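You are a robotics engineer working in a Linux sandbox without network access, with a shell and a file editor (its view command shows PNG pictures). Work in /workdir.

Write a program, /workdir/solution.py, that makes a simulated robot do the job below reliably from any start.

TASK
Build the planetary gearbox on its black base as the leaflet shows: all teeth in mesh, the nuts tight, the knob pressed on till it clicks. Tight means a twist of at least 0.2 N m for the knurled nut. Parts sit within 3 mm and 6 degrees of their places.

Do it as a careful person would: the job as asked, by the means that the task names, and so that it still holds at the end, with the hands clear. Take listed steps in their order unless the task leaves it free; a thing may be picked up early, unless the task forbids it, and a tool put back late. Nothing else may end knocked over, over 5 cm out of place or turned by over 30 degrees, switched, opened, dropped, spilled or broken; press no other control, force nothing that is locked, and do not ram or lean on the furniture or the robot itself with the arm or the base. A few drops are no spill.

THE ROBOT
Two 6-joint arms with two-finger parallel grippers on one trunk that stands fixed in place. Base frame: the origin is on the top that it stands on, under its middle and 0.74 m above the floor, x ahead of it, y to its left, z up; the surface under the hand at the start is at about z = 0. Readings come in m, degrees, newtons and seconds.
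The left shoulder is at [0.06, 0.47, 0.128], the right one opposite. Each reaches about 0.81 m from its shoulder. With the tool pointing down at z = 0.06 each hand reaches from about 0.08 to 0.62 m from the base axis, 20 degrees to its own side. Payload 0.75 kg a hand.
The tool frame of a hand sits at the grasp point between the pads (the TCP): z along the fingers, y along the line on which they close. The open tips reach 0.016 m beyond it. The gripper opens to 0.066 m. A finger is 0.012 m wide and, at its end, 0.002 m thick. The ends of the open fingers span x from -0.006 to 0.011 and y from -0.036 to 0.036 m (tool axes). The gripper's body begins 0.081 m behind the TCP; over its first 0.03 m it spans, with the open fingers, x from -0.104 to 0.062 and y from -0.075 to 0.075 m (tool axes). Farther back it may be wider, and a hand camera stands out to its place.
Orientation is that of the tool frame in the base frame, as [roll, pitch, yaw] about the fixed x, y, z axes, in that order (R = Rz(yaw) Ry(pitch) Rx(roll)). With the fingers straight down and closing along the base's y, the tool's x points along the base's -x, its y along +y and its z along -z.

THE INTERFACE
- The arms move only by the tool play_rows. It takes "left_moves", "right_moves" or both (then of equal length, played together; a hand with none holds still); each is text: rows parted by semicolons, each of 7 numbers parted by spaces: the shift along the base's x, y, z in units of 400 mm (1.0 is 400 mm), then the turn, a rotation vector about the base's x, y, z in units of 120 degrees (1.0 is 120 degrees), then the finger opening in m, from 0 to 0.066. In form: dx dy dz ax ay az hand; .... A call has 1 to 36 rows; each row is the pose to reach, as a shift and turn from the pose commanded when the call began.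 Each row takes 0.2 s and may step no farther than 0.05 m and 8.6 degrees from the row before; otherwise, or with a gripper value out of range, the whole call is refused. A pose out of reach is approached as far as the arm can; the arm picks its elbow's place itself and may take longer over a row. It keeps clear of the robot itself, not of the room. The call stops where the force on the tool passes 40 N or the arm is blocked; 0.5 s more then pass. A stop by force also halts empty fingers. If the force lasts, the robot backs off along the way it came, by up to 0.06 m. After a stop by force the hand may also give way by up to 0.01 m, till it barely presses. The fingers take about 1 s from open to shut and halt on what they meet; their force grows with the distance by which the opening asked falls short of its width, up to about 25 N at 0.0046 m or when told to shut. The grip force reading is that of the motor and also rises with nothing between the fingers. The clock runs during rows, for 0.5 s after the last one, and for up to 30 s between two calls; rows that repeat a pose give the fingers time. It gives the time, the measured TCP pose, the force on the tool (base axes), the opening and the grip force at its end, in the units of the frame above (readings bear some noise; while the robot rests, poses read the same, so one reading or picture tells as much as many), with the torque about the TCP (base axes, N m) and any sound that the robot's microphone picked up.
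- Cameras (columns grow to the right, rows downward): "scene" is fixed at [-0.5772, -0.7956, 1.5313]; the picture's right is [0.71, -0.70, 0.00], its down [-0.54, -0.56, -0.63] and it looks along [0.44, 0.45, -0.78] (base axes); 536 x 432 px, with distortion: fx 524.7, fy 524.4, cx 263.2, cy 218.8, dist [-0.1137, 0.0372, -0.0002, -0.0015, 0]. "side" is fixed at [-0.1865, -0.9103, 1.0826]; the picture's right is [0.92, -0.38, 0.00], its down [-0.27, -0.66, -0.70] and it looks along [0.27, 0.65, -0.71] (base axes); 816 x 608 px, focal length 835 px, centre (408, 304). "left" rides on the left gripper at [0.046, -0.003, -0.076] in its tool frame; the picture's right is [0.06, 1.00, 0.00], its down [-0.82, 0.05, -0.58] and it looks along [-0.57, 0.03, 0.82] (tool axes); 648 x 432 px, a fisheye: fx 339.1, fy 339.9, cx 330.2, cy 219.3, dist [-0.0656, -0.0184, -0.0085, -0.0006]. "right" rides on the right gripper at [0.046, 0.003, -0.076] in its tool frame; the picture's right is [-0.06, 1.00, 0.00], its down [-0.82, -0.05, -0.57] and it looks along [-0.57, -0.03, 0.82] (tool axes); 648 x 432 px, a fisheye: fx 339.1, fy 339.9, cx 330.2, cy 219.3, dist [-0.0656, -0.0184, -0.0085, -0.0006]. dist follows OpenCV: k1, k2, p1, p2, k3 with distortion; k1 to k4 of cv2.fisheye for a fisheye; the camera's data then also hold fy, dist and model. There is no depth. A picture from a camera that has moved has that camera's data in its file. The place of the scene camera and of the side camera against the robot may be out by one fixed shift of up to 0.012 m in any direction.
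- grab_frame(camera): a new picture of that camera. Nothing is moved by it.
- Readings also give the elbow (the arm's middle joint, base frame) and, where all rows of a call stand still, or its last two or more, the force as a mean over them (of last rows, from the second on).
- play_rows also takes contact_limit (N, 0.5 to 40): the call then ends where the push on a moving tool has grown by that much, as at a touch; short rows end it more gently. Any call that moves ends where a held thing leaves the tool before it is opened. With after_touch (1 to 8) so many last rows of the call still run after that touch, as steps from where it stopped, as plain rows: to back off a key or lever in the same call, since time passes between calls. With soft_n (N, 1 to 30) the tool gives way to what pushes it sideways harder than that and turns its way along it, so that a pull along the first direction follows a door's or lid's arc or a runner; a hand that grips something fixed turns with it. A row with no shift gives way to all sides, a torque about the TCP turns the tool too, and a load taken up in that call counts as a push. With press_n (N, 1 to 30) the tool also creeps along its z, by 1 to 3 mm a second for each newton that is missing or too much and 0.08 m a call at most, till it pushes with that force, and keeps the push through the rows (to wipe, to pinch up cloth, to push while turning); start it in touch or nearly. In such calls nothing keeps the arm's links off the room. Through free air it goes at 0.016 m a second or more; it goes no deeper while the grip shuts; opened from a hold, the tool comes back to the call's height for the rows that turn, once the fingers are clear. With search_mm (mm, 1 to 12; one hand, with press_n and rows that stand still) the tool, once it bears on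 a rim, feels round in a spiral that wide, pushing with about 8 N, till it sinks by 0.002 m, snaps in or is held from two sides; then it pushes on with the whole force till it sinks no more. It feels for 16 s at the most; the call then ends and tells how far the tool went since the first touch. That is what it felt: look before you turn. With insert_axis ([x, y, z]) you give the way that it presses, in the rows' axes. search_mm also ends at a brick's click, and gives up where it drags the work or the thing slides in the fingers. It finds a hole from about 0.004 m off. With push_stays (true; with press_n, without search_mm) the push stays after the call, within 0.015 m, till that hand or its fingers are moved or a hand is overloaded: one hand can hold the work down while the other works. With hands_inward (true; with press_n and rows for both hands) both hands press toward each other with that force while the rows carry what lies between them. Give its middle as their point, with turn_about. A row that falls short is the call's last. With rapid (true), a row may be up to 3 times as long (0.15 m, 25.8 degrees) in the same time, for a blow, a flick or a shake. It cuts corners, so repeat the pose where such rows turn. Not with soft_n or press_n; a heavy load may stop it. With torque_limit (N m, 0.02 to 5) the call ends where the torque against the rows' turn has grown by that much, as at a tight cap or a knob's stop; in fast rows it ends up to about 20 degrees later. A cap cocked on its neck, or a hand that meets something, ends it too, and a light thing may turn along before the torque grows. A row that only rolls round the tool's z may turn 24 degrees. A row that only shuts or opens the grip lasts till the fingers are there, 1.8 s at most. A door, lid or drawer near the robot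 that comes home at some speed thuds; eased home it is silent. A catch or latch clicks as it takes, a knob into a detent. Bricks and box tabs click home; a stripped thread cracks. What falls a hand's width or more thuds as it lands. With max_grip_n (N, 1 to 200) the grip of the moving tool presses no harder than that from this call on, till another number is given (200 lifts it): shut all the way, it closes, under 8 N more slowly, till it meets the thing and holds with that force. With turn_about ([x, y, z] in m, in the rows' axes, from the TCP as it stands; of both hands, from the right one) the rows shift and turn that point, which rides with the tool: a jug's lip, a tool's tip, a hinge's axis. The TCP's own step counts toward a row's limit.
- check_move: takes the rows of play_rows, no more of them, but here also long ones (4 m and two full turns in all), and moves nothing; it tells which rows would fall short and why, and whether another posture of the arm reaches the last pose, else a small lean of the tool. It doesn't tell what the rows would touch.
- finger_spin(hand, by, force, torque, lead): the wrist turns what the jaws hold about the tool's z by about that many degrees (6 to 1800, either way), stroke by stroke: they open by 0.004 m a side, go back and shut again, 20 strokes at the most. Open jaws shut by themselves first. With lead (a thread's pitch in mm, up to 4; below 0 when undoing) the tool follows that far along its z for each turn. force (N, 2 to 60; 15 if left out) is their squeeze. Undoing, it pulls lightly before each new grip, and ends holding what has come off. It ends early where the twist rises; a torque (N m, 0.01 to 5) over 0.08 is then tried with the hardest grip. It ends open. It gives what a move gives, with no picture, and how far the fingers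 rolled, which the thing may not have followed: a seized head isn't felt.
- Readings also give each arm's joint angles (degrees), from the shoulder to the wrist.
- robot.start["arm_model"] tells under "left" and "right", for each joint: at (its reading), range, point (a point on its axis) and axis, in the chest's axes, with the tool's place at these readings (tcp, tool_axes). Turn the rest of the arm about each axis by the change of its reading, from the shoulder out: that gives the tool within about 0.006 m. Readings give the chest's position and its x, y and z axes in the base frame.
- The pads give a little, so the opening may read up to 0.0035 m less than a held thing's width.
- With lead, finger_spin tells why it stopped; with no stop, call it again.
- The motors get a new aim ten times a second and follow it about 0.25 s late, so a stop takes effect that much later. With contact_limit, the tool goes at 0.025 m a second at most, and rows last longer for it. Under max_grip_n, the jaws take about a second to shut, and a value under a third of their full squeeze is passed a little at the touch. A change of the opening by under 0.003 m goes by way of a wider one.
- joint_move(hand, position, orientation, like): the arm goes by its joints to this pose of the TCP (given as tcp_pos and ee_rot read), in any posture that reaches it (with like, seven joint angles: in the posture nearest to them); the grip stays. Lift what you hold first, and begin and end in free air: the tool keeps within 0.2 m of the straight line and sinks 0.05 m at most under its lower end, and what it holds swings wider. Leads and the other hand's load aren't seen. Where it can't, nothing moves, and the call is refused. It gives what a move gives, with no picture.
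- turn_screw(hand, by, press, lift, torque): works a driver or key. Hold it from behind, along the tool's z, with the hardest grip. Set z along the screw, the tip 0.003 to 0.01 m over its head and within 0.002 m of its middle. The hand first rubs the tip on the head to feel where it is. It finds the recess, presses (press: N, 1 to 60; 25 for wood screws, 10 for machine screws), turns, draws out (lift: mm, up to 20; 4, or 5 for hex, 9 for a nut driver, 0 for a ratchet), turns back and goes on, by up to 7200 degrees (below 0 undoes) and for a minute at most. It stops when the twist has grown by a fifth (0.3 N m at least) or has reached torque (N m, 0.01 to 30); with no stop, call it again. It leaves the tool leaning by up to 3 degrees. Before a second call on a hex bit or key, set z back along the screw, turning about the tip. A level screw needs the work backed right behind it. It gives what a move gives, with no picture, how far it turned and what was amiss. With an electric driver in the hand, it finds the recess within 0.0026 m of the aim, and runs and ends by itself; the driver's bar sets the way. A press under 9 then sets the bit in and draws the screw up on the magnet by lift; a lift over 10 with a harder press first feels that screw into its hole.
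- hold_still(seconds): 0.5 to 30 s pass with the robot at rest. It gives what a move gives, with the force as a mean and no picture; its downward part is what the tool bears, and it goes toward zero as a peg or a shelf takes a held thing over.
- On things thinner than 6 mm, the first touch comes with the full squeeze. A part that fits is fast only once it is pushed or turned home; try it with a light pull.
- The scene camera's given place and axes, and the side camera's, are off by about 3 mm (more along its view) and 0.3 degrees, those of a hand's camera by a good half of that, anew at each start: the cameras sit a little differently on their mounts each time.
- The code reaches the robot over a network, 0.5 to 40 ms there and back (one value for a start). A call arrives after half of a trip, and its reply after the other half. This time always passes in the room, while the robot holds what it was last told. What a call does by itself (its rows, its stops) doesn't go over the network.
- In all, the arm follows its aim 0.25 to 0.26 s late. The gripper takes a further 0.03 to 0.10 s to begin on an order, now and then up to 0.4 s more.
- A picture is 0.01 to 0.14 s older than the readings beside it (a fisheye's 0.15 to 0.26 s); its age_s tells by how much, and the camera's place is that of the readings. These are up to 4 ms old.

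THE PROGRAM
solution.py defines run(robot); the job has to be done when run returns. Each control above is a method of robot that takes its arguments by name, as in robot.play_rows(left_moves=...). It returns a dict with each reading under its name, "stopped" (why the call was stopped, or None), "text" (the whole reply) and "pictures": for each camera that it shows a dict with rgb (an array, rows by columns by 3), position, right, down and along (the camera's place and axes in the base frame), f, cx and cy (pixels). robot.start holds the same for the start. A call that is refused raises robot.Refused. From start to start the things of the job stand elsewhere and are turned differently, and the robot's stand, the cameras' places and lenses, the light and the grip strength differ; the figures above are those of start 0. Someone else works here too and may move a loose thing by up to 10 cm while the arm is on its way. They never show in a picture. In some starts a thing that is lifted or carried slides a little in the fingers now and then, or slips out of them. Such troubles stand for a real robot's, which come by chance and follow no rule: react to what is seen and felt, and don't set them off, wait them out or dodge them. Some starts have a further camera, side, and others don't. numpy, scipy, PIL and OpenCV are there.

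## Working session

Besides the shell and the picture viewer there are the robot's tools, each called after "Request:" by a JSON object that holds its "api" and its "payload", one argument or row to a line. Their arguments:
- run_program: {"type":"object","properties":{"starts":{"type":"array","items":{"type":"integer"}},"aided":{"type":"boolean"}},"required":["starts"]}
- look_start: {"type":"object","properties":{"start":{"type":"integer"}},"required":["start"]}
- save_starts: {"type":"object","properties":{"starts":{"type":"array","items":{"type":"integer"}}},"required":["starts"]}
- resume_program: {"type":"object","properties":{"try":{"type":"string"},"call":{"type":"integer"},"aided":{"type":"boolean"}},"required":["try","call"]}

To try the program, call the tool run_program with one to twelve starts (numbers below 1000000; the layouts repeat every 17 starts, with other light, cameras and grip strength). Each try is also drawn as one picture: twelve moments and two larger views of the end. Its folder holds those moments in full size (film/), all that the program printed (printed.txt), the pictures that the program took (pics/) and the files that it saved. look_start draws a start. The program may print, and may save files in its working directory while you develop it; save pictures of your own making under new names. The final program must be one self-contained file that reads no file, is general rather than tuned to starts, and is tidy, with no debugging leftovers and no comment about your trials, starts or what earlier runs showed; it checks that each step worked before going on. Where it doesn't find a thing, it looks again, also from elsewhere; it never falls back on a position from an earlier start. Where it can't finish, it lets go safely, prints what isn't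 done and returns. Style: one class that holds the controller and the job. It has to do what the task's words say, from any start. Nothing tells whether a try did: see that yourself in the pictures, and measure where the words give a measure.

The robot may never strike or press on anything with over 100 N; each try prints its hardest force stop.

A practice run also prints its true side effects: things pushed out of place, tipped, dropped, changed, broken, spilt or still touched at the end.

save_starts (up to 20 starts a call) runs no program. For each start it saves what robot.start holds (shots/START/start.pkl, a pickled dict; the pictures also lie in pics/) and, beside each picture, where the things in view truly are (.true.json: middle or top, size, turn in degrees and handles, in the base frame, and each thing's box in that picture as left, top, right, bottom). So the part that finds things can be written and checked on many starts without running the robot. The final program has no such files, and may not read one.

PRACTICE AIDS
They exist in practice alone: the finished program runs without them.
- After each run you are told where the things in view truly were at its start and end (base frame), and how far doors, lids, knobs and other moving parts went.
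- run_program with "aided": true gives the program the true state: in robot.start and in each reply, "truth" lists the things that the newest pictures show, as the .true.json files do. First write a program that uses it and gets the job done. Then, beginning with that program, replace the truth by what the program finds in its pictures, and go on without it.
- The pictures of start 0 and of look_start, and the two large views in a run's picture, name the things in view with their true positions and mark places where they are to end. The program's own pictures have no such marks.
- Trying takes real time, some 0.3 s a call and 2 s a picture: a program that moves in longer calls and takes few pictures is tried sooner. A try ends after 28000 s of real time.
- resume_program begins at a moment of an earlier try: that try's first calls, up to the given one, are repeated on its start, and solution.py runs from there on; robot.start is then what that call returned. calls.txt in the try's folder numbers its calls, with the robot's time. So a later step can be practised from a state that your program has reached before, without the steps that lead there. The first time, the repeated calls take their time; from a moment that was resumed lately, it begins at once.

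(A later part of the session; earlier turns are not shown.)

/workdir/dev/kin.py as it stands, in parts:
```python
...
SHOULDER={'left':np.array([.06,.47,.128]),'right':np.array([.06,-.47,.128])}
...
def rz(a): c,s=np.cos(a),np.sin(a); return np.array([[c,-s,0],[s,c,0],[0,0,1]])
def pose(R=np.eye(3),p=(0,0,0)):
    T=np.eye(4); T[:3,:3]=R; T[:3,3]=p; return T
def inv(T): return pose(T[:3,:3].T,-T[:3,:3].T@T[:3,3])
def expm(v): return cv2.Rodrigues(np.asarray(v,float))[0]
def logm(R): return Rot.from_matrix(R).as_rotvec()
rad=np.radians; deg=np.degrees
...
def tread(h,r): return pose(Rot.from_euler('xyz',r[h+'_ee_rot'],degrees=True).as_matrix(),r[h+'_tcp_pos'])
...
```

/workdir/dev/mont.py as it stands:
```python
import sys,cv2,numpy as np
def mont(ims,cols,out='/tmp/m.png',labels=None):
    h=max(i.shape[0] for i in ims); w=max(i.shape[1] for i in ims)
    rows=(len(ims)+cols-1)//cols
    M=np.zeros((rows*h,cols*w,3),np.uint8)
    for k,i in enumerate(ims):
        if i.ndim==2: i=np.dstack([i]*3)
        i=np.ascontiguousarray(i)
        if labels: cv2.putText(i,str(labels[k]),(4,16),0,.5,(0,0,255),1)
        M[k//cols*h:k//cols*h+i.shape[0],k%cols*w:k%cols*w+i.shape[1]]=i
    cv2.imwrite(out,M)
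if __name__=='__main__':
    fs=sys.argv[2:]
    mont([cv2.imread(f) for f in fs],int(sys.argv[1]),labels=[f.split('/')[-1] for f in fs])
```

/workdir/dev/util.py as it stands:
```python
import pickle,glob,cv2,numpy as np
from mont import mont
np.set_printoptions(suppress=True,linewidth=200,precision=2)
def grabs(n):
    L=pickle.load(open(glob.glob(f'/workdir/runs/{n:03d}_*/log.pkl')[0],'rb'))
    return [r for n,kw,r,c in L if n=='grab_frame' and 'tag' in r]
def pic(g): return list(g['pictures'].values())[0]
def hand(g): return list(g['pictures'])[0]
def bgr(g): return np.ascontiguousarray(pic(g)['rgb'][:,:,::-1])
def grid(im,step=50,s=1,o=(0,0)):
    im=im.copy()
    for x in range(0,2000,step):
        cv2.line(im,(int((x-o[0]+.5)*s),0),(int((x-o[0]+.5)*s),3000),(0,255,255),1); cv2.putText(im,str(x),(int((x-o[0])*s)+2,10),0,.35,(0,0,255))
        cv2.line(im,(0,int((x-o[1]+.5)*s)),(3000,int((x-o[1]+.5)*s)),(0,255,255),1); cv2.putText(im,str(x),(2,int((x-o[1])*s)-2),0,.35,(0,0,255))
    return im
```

View /tmp/m.png

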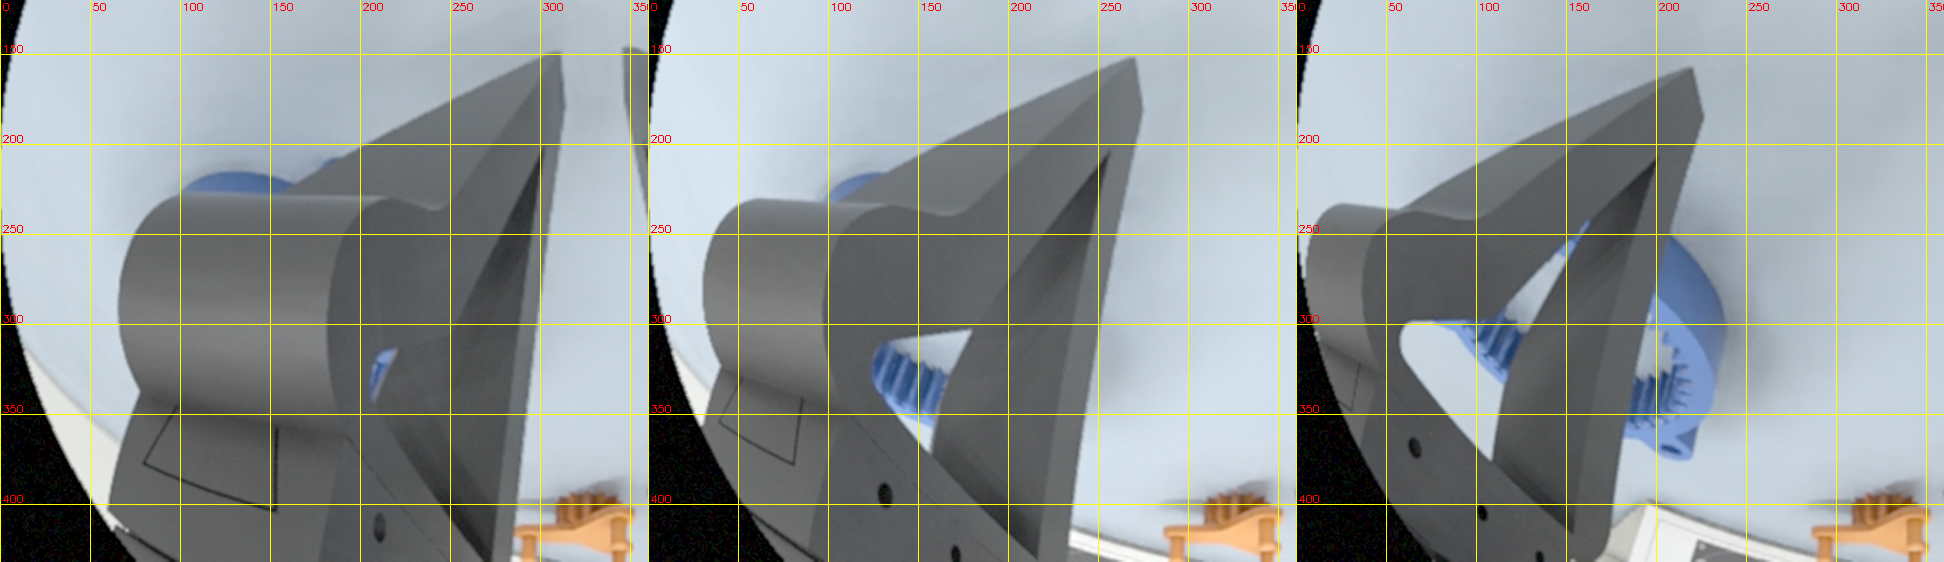

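```bash
cd /workdir; cat > dev/lens.py <<'E'
class Lens:
    def __init__(s,p):
        s.f=np.array([p['f'],p.get('fy',p['f'])]); s.c=np.array([p['cx'],p['cy']]); s.k=np.array(p['dist'])[:4]
    def bend(s,t):
        t2=t*t; k=s.k
        return t*(1+t2*(k[0]+t2*(k[1]+t2*(k[2]+t2*k[3]))))
    def project(s,P):
        r=np.hypot(P[...,0],P[...,1])+1e-12; t=np.arctan2(r,P[...,2])
        d=s.bend(np.minimum(t,1.2))+np.maximum(t-1.2,0)
        return P[...,:2]*(d/r)[...,None]*s.f+s.c
    def ray(s,uv):
        m=(np.asarray(uv,float)-s.c)/s.f; d=np.linalg.norm(m,axis=-1)+1e-12
        ts=np.linspace(0,1.3,600); t=np.interp(d,s.bend(ts),ts)
        return np.concatenate([m*(np.sin(t)/d)[...,None],np.cos(t)[...,None]],-1)
def campose(p):
    u,_,v=np.linalg.svd(np.array([p['right'],p['down'],p['along']]).T)
    return pose(u@v,p['position'])
E
cat > /tmp/c.py <<'E'
import sys; sys.path.insert(0,'dev')
from util import *; from kin import *
exec(open('dev/lens.py').read())
from scipy.optimize import least_squares
np.set_printoptions(precision=4)
M={}
for h in SHOULDER:
    X=[]
    for s in range(17):
        d=pickle.load(open(f'shots/{s}/start.pkl','rb')); p=d['pictures'][h]; X.append(inv(tread(h,d))@campose(p))
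        assert p['f']==339.1 and p['rgb'].shape==(432,648,3),p['f']
    X=np.array(X); m=X.mean(0); u,_,v=np.linalg.svd(m[:3,:3]); M[h]=pose(u@v,m[:3,3]); print(h,logm(u@v),m[:3,3],X[:,:3,3].std(0))
np.set_printoptions(precision=2)
H=grabs(4)
data=[]
for h,ids in(('right',range(1,6)),('left',range(39,44))):
  for i in ids:
    g=H[i]; im=bgr(g).astype('f4')[:,:,0]; big=cv2.resize(im,None,fx=4,fy=4,interpolation=cv2.INTER_CUBIC)
    lo=cv2.erode(big,np.ones((25,25))); hi=cv2.dilate(big,np.ones((25,25)))
    m=((big<(lo+hi)/2)&(hi-lo>70)|(big<60)).astype('u1')
    c=np.vstack([c[:,0] for c in cv2.findContours(m,cv2.RETR_LIST,cv2.CHAIN_APPROX_NONE)[0] if len(c)>500])
    data.append((h,g['reading'][h+'_opening']*1000,(c+.5)/4-.5,Lens(pic(g)),g))
from scipy.spatial import cKDTree
trees=[cKDTree(d[2]) for d in data]
def segs(x):
    B=[x[0],x[1],-35];C=[x[2],x[3],x[4]];D=[x[2],x[5],x[4]];E=[x[6],x[5],x[9]];F=[x[7],x[8],-50]
    t=lambda a,b,l,u,n:np.array(a)+np.linspace(l,u,n)[:,None]*(np.array(b)-a)
    return np.vstack([t(B,C,.1,.97,20),t(D,E,.15,.85,10),t(E,F,.03,1,20),t(C,D,.3,.7,2)])
def proj(x,d):
    h,o,c,L,g=d; P=segs(x); P=np.vstack([P+[0,o/2,0],(P+[0,o/2,0])*[1,-1,1]])/1000
    k=x[10:16] if h=='left' else x[16:22]
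    T=inv(pose(expm(k[3:]/57.3),[0,0,0])@pose(M[h][:3,:3],[0,0,0])); return L.project((P-M[h][:3,3]-k[:3]/1000)@T[:3,:3].T)
x=np.r_[13,21,6,2,16,0,-6,-13,0,16,np.zeros(12)]
for it in range(40):
    A=[]
    for d,t in zip(data,trees):
        uv=proj(x,d); _,k=t.query(uv,k=15); Q=d[2][k]; m=Q.mean(1); n=np.linalg.svd(Q-m[:,None])[2][:,1]; A.append((m,n))
    f=lambda x:np.concatenate([((proj(x,d)-m)*n).sum(1) for d,(m,n) in zip(data,A)]+[x[10:]*np.tile([.3,.3,.3,3,3,3],2)])
    x=least_squares(f,x,loss='cauchy',f_scale=max(.4,6*.8**it)).x
print(x,np.median(abs(f(x))))
ims=[]
for d in (data[0],data[4],data[7]):
    im=bgr(d[4]).copy()
    for u in proj(x,d): cv2.circle(im,tuple(np.round(u).astype(int)),1,(0,0,255),-1)
    ims.append(im[100:])
mont(ims,3)
# knuckle
L=data[0][3]
for pts in ([(100,227),(57,230),(22,233)],[(218,230),(135,234),(62,238)]):
    def f(P): return np.concatenate([L.project((inv(M['right'])@np.r_[(P+[0,o/2,0])*[1,-1,1]/1000,1])[:3])-u for o,u in zip((9.7,33.8,65.4),pts)])
    r=least_squares(f,np.array([20.,30,-40])); print(r.x,r.fun)
E
python3 /tmp/c.py
```

```text
left [-0.4901 -0.461   1.4599] [ 0.0464 -0.0028 -0.0755] [0.0001 0.0002 0.0002]
right [-0.469  -0.4971  1.5744] [ 0.0468  0.0028 -0.0763] [0.0007 0.0008 0.0001]
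[ 15.94  24.34   2.96   1.71  13.84  -0.03  -6.91 -25.16   6.28  13.28  -0.08   1.79   0.04  -0.24  -4.15  -0.29   0.08   0.43   3.06   0.05  -3.97   0.43] 0.1498636326965043
[ 26.59  24.98 -46.71] [ 0.22  0.49 -0.52  0.07  0.37 -0.78]
[ 26.4    5.6  -48.29] [ 0.72  0.72 -1.72  0.23  1.31 -1.28]
```

View /tmp/m.png

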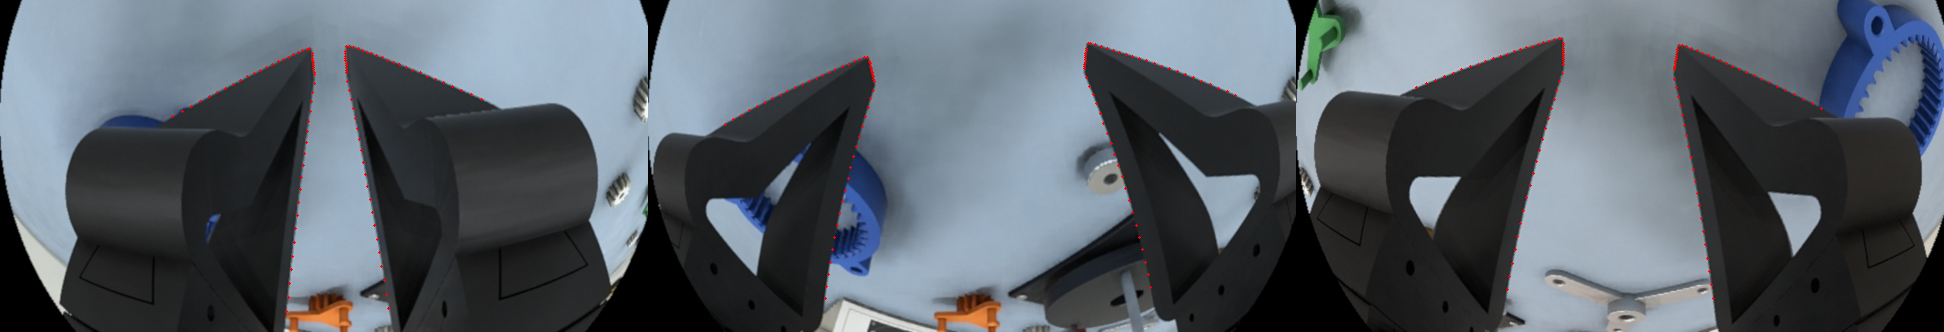

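```bash
cd /workdir; cat > dev/vis.py <<'E'
MM=1e-3
def apply(T,P): return P@T[:3,:3].T+T[:3,3]
def unit(a): return np.stack([np.cos(a),np.sin(a)],-1)
def circle(r,n=40,at=(0,0)): return unit(np.arange(n)*2*np.pi/n)*r/np.cos(np.pi/n)+at
def arc(r,a,b,n,at=(0,0)): return unit(np.linspace(a,b,n))*r+at
def line(a,b,n): return np.linspace(a,b,n+1)[1:-1]
def around(piece,n): return np.vstack([np.asarray(piece)@rz(2*np.pi*k/n)[:2,:2].T for k in range(n)])
def three(r): return unit(np.arange(3)*2*np.pi/3)*r
class Shape:
    """prisms: (z0,z1,outline,[holes],weights(top,foot,side))"""
    def __init__(s,prisms,cell=.25):
        P,T,N,N2,K,W,I=[],[],[],[],[],[],[]
        s.radius=max(np.linalg.norm(p[2],axis=1).max() for p in prisms)*MM
        s.height=max(p[1] for p in prisms)*MM
        s.cell=cell*MM; s.half=int(s.radius/s.cell)+3
        s.low=np.full((2*s.half+1,)*2,9,'f4'); s.high=-s.low
        for index,(z0,z1,outline,holes,(top,foot,side)) in enumerate(prisms):
            m=np.zeros(s.low.shape,'u1')
            for k,loop in enumerate([outline]+list(holes)):
                cv2.fillPoly(m,[np.round((loop/cell+s.half)*16).astype('i4')],int(k==0),shift=4)
                a=loop[::-1] if k else loop; b=np.roll(a,-1,0); t=b-a; length=np.linalg.norm(t,axis=1); t=np.c_[t/length[:,None],0*length]
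                n=t[:,[1,0,2]]*[1,-1,0]; one=np.ones(len(a))
                rows=[((a+b)/2,z1,t,n,1,top*length),((a+b)/2,z0,t,n,-1,foot*length)]
                count=max(1,int((z1-z0)/3+.77))
                rows+=[(a,z0+(z1-z0)*(i+.5)/count,0*t+[0,0,1],np.roll(n,1,0),0,one*side*(z1-z0)/count) for i in range(count)]
                for xy,z,tt,n2,kind,w in rows:
                    if w.any():
                        P.append(np.c_[xy,one*z]*MM); T.append(tt); N.append(n); N2.append(n2); K.append(one*kind); W.append(w*MM); I.append(one*index)
            s.low[m>0]=np.minimum(s.low[m>0],z0*MM); s.high[m>0]=np.maximum(s.high[m>0],z1*MM)
        s.P,s.T,s.N,s.N2,s.K,s.W,s.I=map(np.concatenate,(P,T,N,N2,K,W,I))
    def hides(s,P,eye):
        d=eye-P; d=d/np.linalg.norm(d,axis=1)[:,None]
        a=(d[:,:2]**2).sum(1)+1e-12; b=(d[:,:2]*P[:,:2]).sum(1); disc=b*b-a*((P[:,:2]**2).sum(1)-s.radius**2)
        root=np.sqrt(np.maximum(disc,0)); dz=np.where(abs(d[:,2])<1e-9,1e-9,d[:,2]); u,v=-P[:,2]/dz,(s.height-P[:,2])/dz
        t0=np.maximum(np.maximum((-b-root)/a,np.minimum(u,v)),0); t1=np.minimum((-b+root)/a,np.maximum(u,v))
        k=np.nonzero(t1>t0+1e-5)[0]; out=np.zeros(len(P),bool)
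        if len(k):
            t=t0[k,None]+(t1-t0)[k,None]*np.linspace(.03,.995,36)**1.5
            Q=P[k,None].astype('f4')+(t[...,None]*d[k,None]).astype('f4')
            ij=(Q[...,:2]/s.cell+(s.half+.5)).astype('i4'); at=ij[...,1]*len(s.low)+ij[...,0]
            out[k]=((Q[...,2]>s.low.ravel()[at])&(Q[...,2]<s.high.ravel()[at])).any(1)
        return out
    def visible(s,eye):
        d=eye-s.P; f1=(d*s.N).sum(1)>0; f2=(d*s.N2).sum(1)>0
        convex=s.N2[:,0]*s.N[:,1]-s.N2[:,1]*s.N[:,0]>0
        k=np.nonzero(np.where(s.K==0,(f1!=f2)&convex,f1|(d[:,2]*s.K>0)))[0]
        return k[~s.hides(s.lifted(k),eye)]
    def lifted(s,k): return s.P[k]+.25*MM*(s.N[k]+s.N2[k])+[0,0,.15*MM]

def gear(root,w0,mid,w1,tip,w2,n): return around([(root,-w0),(mid,-w1),(tip,-w2),(tip,w2),(mid,w1),(root,w0)],n)
def spider(reach,r,notch,n=8):
    c=unit(np.pi/3)*notch; v=c-[reach,0]; a=np.arctan2(v[1],v[0])-np.arccos(r/np.linalg.norm(v)); e=arc(r,-a,a,11,(reach,0))
    return around(np.vstack([[c*[1,-1]],line(c*[1,-1],e[0],n),e,line(e[-1],c,n)]),3)
ALL=(1,1,1)
def m_base(half=75,t=5,screw=64,sr=4,sz=7,R=72,z0=24,z1=40,hole=16,pcd=58,sr1=4,sz1=97,sr2=3.8,sz2=112):
    sq=around(np.linspace([half,-half],[half,half],31)[:-1],4)
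    return Shape([(0,t,sq,[],(.6,1,0)),(z0,z1,circle(R,120),[circle(hole)],(1,.3,1)),(t,z0,circle(40),[],(0,0,0))]+[(t,sz,circle(sr,16,c),[],(1,0,0)) for c in around([(screw,screw)],4)]+[p for c in three(pcd) for p in((z1,sz1,circle(sr1,20,c),[],(0,.3,1)),(sz1,sz2,circle(sr2,20,c),[],(1,0,1)))],.4)
def m_planet(root=11.7,w0=1.8,w1=1.6,tip=17,w2=.4,z0=1,z1=15,bore=5.,hub=11.85):
    return Shape([(z0,z1,gear(root,w0,14.5,w1,tip,w2,12),[circle(9)][:0],ALL),(15.5,16,circle(hub),[circle(bore,24)],(1,0,0))])
def m_sun(root=11.7,w0=1.8,w1=1.6,tip=17,w2=.4,z0=1,z1=15,hub=11.85,h=16,r1=6,z2=40,r2=4.5,z3=51):
    return Shape([(z0,z1,gear(root,w0,14.5,w1,tip,w2,12),[],ALL),(z1,h,circle(hub),[],(.5,0,0)),(h,z2,circle(r1,24),[],ALL),(z2,z3,circle(r2,24),[],(1,.5,1))])
def m_ring(R=53,pcd=58,lug=9,hole=4.6,root=48,w0=1.2,tip=42.8,w1=3.2,z0=1,z1=22,phase=0,rim=48):
    a=np.arcsin(lug/R); e=arc(lug,-np.pi/2,np.pi/2,11,(pcd,0)); o=arc(R,a,2*np.pi/3-a,34)
    out=around(np.vstack([line(o[0]*[1,-1],e[0],2),e,line(e[-1],o[0],2),o]),3)
    g=around([(tip,-w1),((tip+root)/2,-(w0+w1)/2-.1),(root,-w0),(root,w0),((tip+root)/2,(w0+w1)/2+.1),(tip,w1)],36)@rz(rad(phase))[:2,:2].T
    S=Shape([(0,24,out,[circle(rim,72)]+[circle(hole,20,c) for c in three(pcd)],ALL),(z0,z1,circle(50,24),[g],(.4,.7,.3))])
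    return S
def m_carrier(pcd=30,r=7.5,notch=14,z0=18,z1=23,pin=4,top=38,under=0,phase=0,tip=17):
    low=(0,z0,circle(under),[],(0,1,1)) if under else (1,z0,gear(11.7,1.8,14.5,1.6,tip,.4,12)@rz(rad(phase))[:2,:2].T,[],(0,1,1))
    return Shape([(z0,z1,spider(pcd,r,notch),[],ALL),low]+[(z1,top,circle(pin,20,c),[],(1,.5,1)) for c in three(pcd)])
def m_cover(pcd=58,r=9,notch=10.4,t=5,hole=4.6,hub=13,bore=6.6,top=18,z0=0):
    return Shape([(z0,t,spider(pcd,r,notch,16),[circle(hole,20,c) for c in three(pcd)]+[circle(bore,24)],ALL),(t,top,circle(hub),[circle(bore,24)],(1,.3,1))])
def m_bush(R=20,r=15.5,bore=10.5,z=14,z0=0):
    return Shape([(z,16,circle(R,56),[circle(bore)],(1,.5,1)),(z0,z,circle(r),[],(0,1,1))])
def m_nut(R=13,r=8,bore=4,z=5,top=15.5):
    return Shape([(z,top,circle(R,48),[],ALL),(0,z,circle(r),[],(0,1,1)),(15.9,16,circle(bore,24),[],(1,0,0))])
def m_knob(R=21,r=11,z=14,top=26):
    return Shape([(z,top,circle(R,60),[],ALL),(0,z,circle(r),[],(0,1,1))])

MOUNT={'left':pose(expm([-.4901,-.461,1.4599]),[.0464,-.0028,-.076]),'right':pose(expm([-.469,-.4971,1.5744]),[.0464,.0028,-.076])}
FINGER=np.array([[4.7,0,16.5],[4.7,1.7,16.5],[15,24.3,-35],[26.6,25,-46.7],[27,60,-47],[0,60,-80],[-28,7,-62],[-5.2,0,16.5]])*MM
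class View:
    def __init__(s,p,mount,opening):
        s.lens=Lens(p); s.rgb=p['rgb']; s.img=cv2.GaussianBlur(p['rgb'].astype('f4'),(0,0),.7); s.read=campose(p)
        H,Wd=s.rgb.shape[:2]; m=np.zeros((H,Wd),'u1'); cv2.circle(m,tuple(s.lens.c.astype(int)),322,1,-1)
        for sg in(1,-1):
            F=(FINGER+[0,opening/2,0])*[1,sg,1]; F=np.linspace(F,np.roll(F,-1,0),10,axis=1).reshape(-1,3)
            cv2.fillPoly(m,[np.round(s.lens.project(apply(inv(mount),F))).astype('i4')],0)
        m[[0,-1]]=0; m[:,[0,-1]]=0
        s.clear=cv2.distanceTransform(m,cv2.DIST_L2,3); s._maps=None
    def room(s,uv):
        H,W=s.clear.shape
        return s.clear[np.clip(np.round(uv[:,1]),0,H-1).astype(int),np.clip(np.round(uv[:,0]),0,W-1).astype(int)]
    def edges(s,shape,T,others=(),margin=5):
        """T: shape in camera frame"""
        k=shape.visible(inv(T)[:3,3]); k=k[s.room(s.lens.project(apply(T,shape.P[k])))>margin]
        for o,U in others:
            V=inv(U); k=k[~o.hides(apply(V@T,shape.lifted(k)),V[:3,3])]
        return k
    def trace(s,shape,T,k):
        P=apply(T,shape.P[k]); uv=s.lens.project(P); t=(s.lens.project(P+1e-5*shape.T[k]@T[:3,:3].T)-uv)/1e-5
        l=np.linalg.norm(t,axis=1)+1e-9
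        return P,uv,t[:,::-1]*[1,-1]/l[:,None],np.minimum(l*shape.W[k],8)
    def match(s,uv,n,reach):
        o=np.arange(-reach-1.5,reach+1.6,.5); t=n[:,::-1]*[1,-1]
        prof=sum(cv2.remap(s.img,((uv+a*t)[:,None]+o[:,None]*n[:,None]).astype('f4'),None,cv2.INTER_CUBIC,borderMode=cv2.BORDER_REPLICATE) for a in(-1,0,1))/3
        g=np.linalg.norm(prof[:,2:]-prof[:,:-2],axis=2)*100/(prof[:,1:-1].mean(2)+40)
        a,b,c=g[:,:-2],g[:,1:-1],g[:,2:]; o=o[2:-2]
        strength=np.where((b>=a)&(b>c),b*b/(b*b+64),0)
        j=(strength*b**.25*np.exp(-.5*(o/(.6*reach))**2)).argmax(1); i=np.arange(len(j))
        a,b,c=a[i,j],b[i,j],c[i,j]
        return o[j]+np.clip(.25*(a-c)/np.minimum(a-2*b+c,-1e-6),-.5,.5),strength[i,j]
    def maps(s):
        if s._maps is None:
            sc=(100/8/(s.img.mean(2)+40))[...,None]; gx=cv2.Sobel(s.img,-1,1,0)*sc; gy=cv2.Sobel(s.img,-1,0,1)*sc
            xx,xy,yy=(gx*gx).sum(2),(gx*gy).sum(2),(gy*gy).sum(2); s._maps=[]
            for c,d in unit(np.arange(12)*np.pi/12):
                e=(c*c*xx+2*c*d*xy+d*d*yy).astype('f4'); m=e/(e+100)*(e/(xx+yy+1e-3))**4
                m[s.clear<4]=.15; s._maps.append(cv2.GaussianBlur(m,(0,0),.8))
            s._maps=np.pad(np.array(s._maps),((0,0),(80,80),(80,80)),constant_values=.15)
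        return s._maps
    def slide(s,uv,n,w,reach):
        maps=s.maps(); b=np.round(np.arctan2(n[:,1],n[:,0])*12/np.pi).astype(int)%12; size=2*reach+1
        total=np.zeros((size,size),'f4'); step=max(1,len(uv)//250)
        for (x,y),j,a in zip(np.round(uv[::step]).astype(int)+80-reach,b[::step],w[::step].astype('f4')): total+=a*maps[j,y:y+size,x:x+size]
        y,x=np.unravel_index(total.argmax(),total.shape)
        return total[y,x]/(w[::step].sum()+1e-9),np.array([x,y])-reach
    def slope(s,P,n):
        uv=s.lens.project(P)
        return np.stack([((s.lens.project(P+1e-6*e)-uv)*n).sum(1)/1e-6 for e in np.eye(3)],1)
def turn_between(a,b):
    c=np.cross(a,b); return expm(c/(np.linalg.norm(c)+1e-12)*np.arctan2(np.linalg.norm(c),a@b))
E
cat > dev/bundle.py <<'E'
from util import *; from kin import *
exec(open('/workdir/dev/lens.py').read()); exec(open('/workdir/dev/vis.py').read())
import inspect
def view(g): h=hand(g); return View(pic(g),MOUNT[h],g['reading'][h+'_opening'])
def coarse(v,S,T,reach=40,yaws=(0,),scales=(1,),margin=9):
    best=(-1,T)
    for y in yaws:
      for sc in scales:
        U=T@pose(rz(rad(y))); U[:3,3]*=sc; k=v.edges(S,U,margin=margin)
        if len(k)<10: continue
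        P,uv,n,w=v.trace(S,U,k); s,d=v.slide(uv,n,w,reach); c=uv.mean(0)
        if s>best[0]: best=(s,pose(turn_between(v.lens.ray(c),v.lens.ray(c+d)))@U)
    return best
def bundle(fn,par,free,views,Ts,sched=(8,8,6,6,4,4,3,3,2,2,2),rs=5,margin=9,psig=3):
    par={**{k:p.default for k,p in inspect.signature(fn).parameters.items()},**par}; Ts=[T.copy() for T in Ts]; T0=[T.copy() for T in Ts]; nf=len(free); p0=dict(par)
    for reach in sched:
        S=fn(**par); D=[]
        for f in free:
            for e in (.01,-.01):
                P=fn(**{**par,f:par[f]+e}).P
                if len(P)==len(S.P): break
            D.append((P-S.P)/e)
        H=np.zeros((nf+6*len(views),)*2); b=np.zeros(len(H)); H[:nf,:nf]=np.eye(nf)/psig**2; b[:nf]=[(p0[f]-par[f])/psig**2 for f in free]; q=[]
        for i,(v,T) in enumerate(zip(views,Ts)):
            ix=np.r_[:nf,nf+6*i:nf+6*i+6]; pr=np.r_[[1/.03**2]*3,[1/rad(rs)**2]*2,1/rad(5)**2]; H[ix[nf:],ix[nf:]]+=pr; E=inv(T)@T0[i]; b[ix[nf:]]+=pr*np.r_[E[:3,3],logm(E[:3,:3])]
            k=v.edges(S,T,margin=margin)
            if len(k)<5: q.append(0); continue
            P,uv,n,w0=v.trace(S,T,k); d,st=v.match(uv,n,reach); c=max(.35,reach/5)
            w=w0*st/(1+(d/c)**2)/8/.3**2; G=v.slope(P,n)@T[:3,:3]
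            J=np.c_[np.array([(G*x[k]).sum(1) for x in D]).reshape(nf,len(k)).T,G,np.cross(S.P[k],G)]
            H[np.ix_(ix,ix)]+=J.T@(J*w[:,None]); b[ix]+=J.T@(w*d); q.append((w0*st*np.exp(-.5*(d/.6)**2)).sum()/w0.sum())
        x=np.linalg.solve(H,b)
        for j,f in enumerate(free): par[f]+=x[j]
        for i in range(len(views)): y=x[nf+6*i:nf+6*i+6]; Ts[i]=Ts[i]@pose(expm(y[3:]),y[:3])
    sd=np.sqrt(np.diag(np.linalg.inv(H)))
    if free: print(fn.__name__,' '.join(f'{f}={par[f]:.2f}({sd[j]:.2f})' for j,f in enumerate(free)),'q',np.round(q,2))
    return par,Ts,q
def overlay(v,S,T,size=None,zoom=1,flip=False):
    k=v.edges(S,T,margin=6); P,uv,n,w=v.trace(S,T,k)
    if size:
        c=(uv.max(0)+uv.min(0))/2; zoom=size/(np.ptp(uv,axis=0).max()+16); o=c-size/2/zoom; dim=(size,size)
    else: o=np.zeros(2); dim=(int(648*zoom),int(432*zoom))
    im=cv2.warpAffine(np.ascontiguousarray(v.rgb[:,:,::-1]),np.c_[np.eye(2)*zoom,-o*zoom],dim,flags=cv2.INTER_CUBIC)
    for p in (uv-o)*zoom: cv2.circle(im,tuple(np.round(p*16).astype(int)),16,(255,0,255),-1,cv2.LINE_AA,4)
    return im[::-1,::-1] if flip else im
E
cat > /tmp/c.py <<'E'
import sys,time; sys.path.insert(0,'dev')
from bundle import *
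G=grabs(3); ids=[0]+list(range(50,81)); V=[view(G[i]) for i in ids]
S=m_base(); B=pose(np.eye(3),[.345,-.05,0]); Ts=[]
t=time.time()
for v in V:
    s,T=coarse(v,S,inv(v.read)@B,50,(-4,0,4),(.94,1,1.06)); s,T=coarse(v,S,T,10,(-2,0,2),(.97,1,1.03)); Ts.append(T)
print(time.time()-t)
free='t screw sr sz R z0 z1 hole pcd sr1 sr2 sz2'.split()
par,Ts,q=bundle(m_base,{},free,V,Ts,(12,12,10,10,8,8,8,6,6,6,4,4,4,3,3,2,2,2))
print(time.time()-t)
S=m_base(**par)
mont([overlay(V[i],S,Ts[i]) for i in (0,8,11,16,18,24)],3)
pickle.dump((par,Ts),open('/tmp/base.pkl','wb'))
E
python3 /tmp/c.py
```

```text
3.3315000534057617
m_base t=0.08(0.03) screw=66.03(0.02) sr=4.75(0.02) sz=5.81(0.05) R=74.66(0.02) z0=27.32(0.05) z1=27.35(0.04) hole=16.13(0.01) pcd=58.22(0.03) sr1=2.65(0.01) sr2=2.76(0.03) sz2=102.37(0.07) q [0.49 0.53 0.44 0.43 0.49 0.51 0.49 0.52 0.47 0.53 0.56 0.54 0.32 0.49 0.38 0.56 0.64 0.56 0.51 0.49 0.37 0.41 0.6  0.55 0.49 0.48 0.51 0.59 0.57 0.54 0.44 0.51]
7.52536416053772
```

View /tmp/m.png

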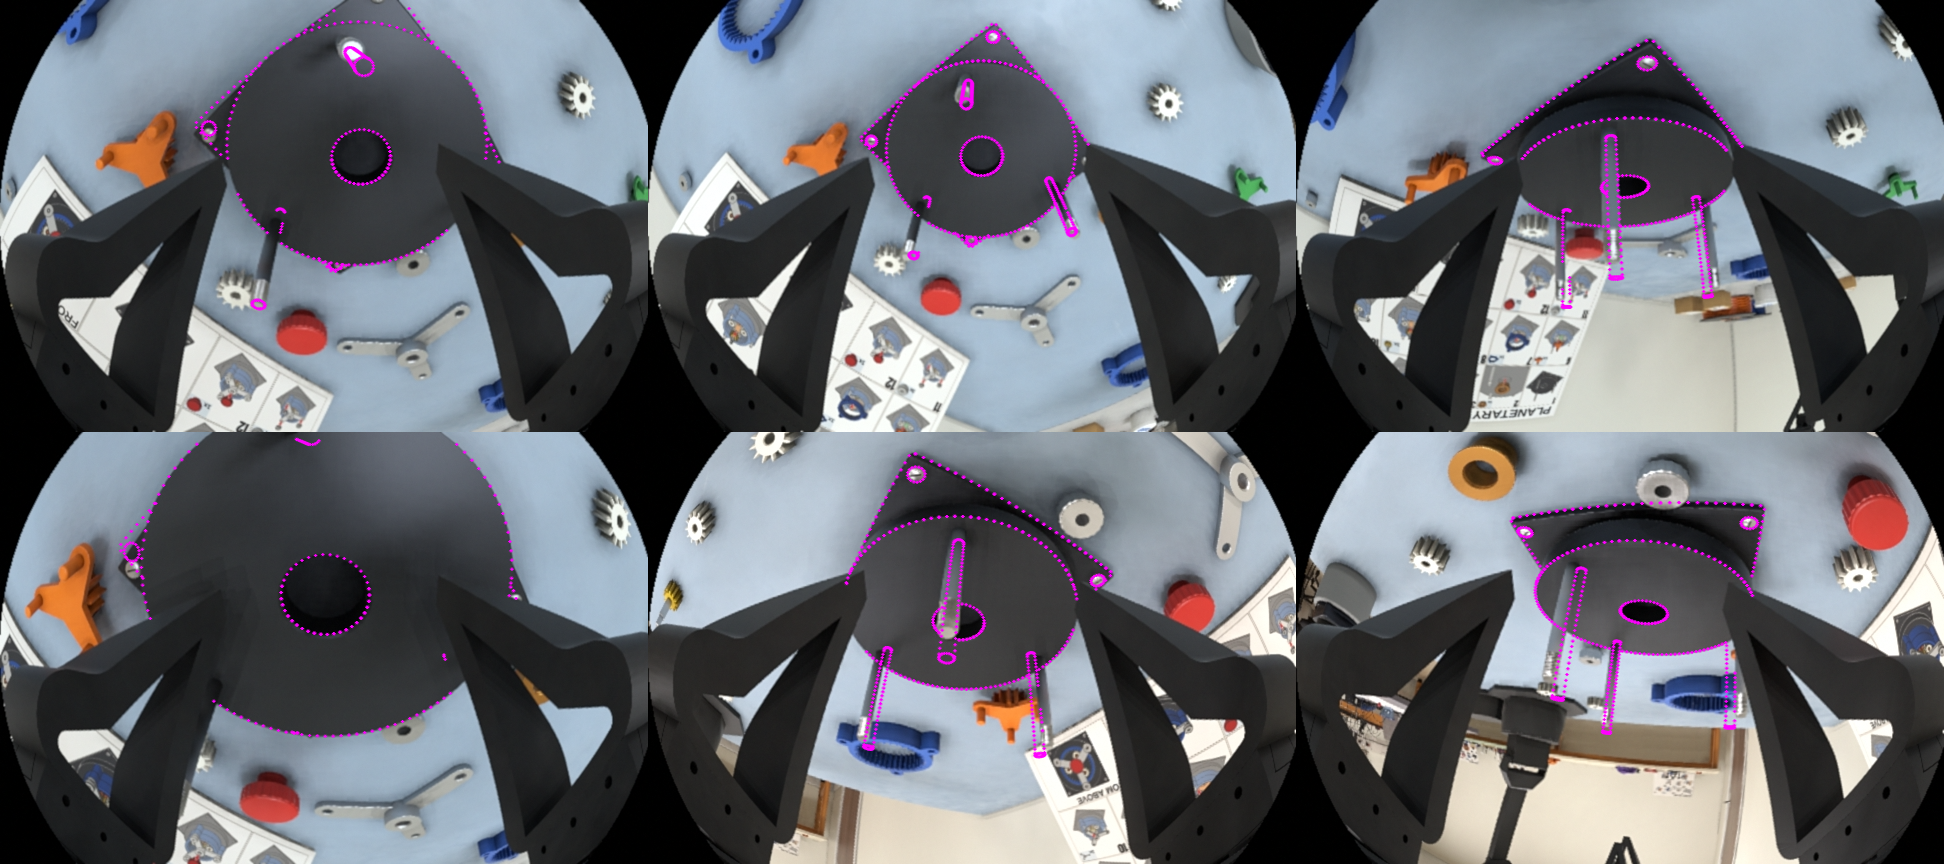

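```bash
cd /workdir; python3 - <<'E'
s=open('dev/vis.py').read()
s=s.replace("def m_base(half=75,t=5,screw=64,sr=4,sz=7,R=72,z0=24,z1=40,hole=16,pcd=58,sr1=4,sz1=97,sr2=3.8,sz2=112):","def m_base(half=75,t=4,screw=65,sr=4.5,sz=5.5,R=74,z0=14,z1=28,hole=16,pcd=61,sr1=4,sz1=82,sr2=3.8,sz2=97,phase=0):")
s=s.replace("for c in three(pcd) for p in((z1,sz1","for c in three(pcd)@rz(rad(phase))[:2,:2].T for p in((z1,sz1")
open('dev/vis.py','w').write(s)
E
sed -i "s/^free=.*/par,Ts,q=bundle(m_base,{},'screw R z1 pcd sz2 phase'.split(),V,Ts,(12,12,10,10,8,8,8,6,6,6,4,4))\nfree='t screw sr sz R z0 z1 hole pcd sr1 sr2 sz2 phase'.split()/; s/bundle(m_base,{},free,V,Ts,.*/bundle(m_base,par,free,V,Ts,(4,3,3,3,2,2,2,2,2))/" /tmp/c.py; python3 /tmp/c.py
```

```text
3.3390953540802
m_base screw=66.58(0.02) R=75.20(0.01) z1=28.23(0.02) pcd=65.38(0.02) sz2=97.12(0.04) phase=-0.10(0.01) q [0.55 0.64 0.53 0.49 0.58 0.58 0.57 0.64 0.62 0.64 0.58 0.57 0.54 0.54 0.64 0.6  0.64 0.61 0.57 0.61 0.58 0.6  0.63 0.64 0.61 0.57 0.56 0.62 0.58 0.64 0.58 0.61]
m_base t=3.83(0.04) screw=66.40(0.02) sr=4.81(0.02) sz=6.78(0.05) R=75.12(0.01) z0=12.66(0.05) z1=28.31(0.04) hole=16.12(0.01) pcd=65.27(0.02) sr1=3.71(0.01) sr2=3.87(0.01) sz2=97.08(0.05) phase=-0.05(0.01) q [0.6  0.69 0.58 0.55 0.63 0.62 0.62 0.69 0.66 0.68 0.63 0.61 0.62 0.58 0.66 0.66 0.67 0.66 0.62 0.64 0.62 0.65 0.67 0.65 0.67 0.59 0.59 0.65 0.64 0.68 0.62 0.66]
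7.642002582550049
```

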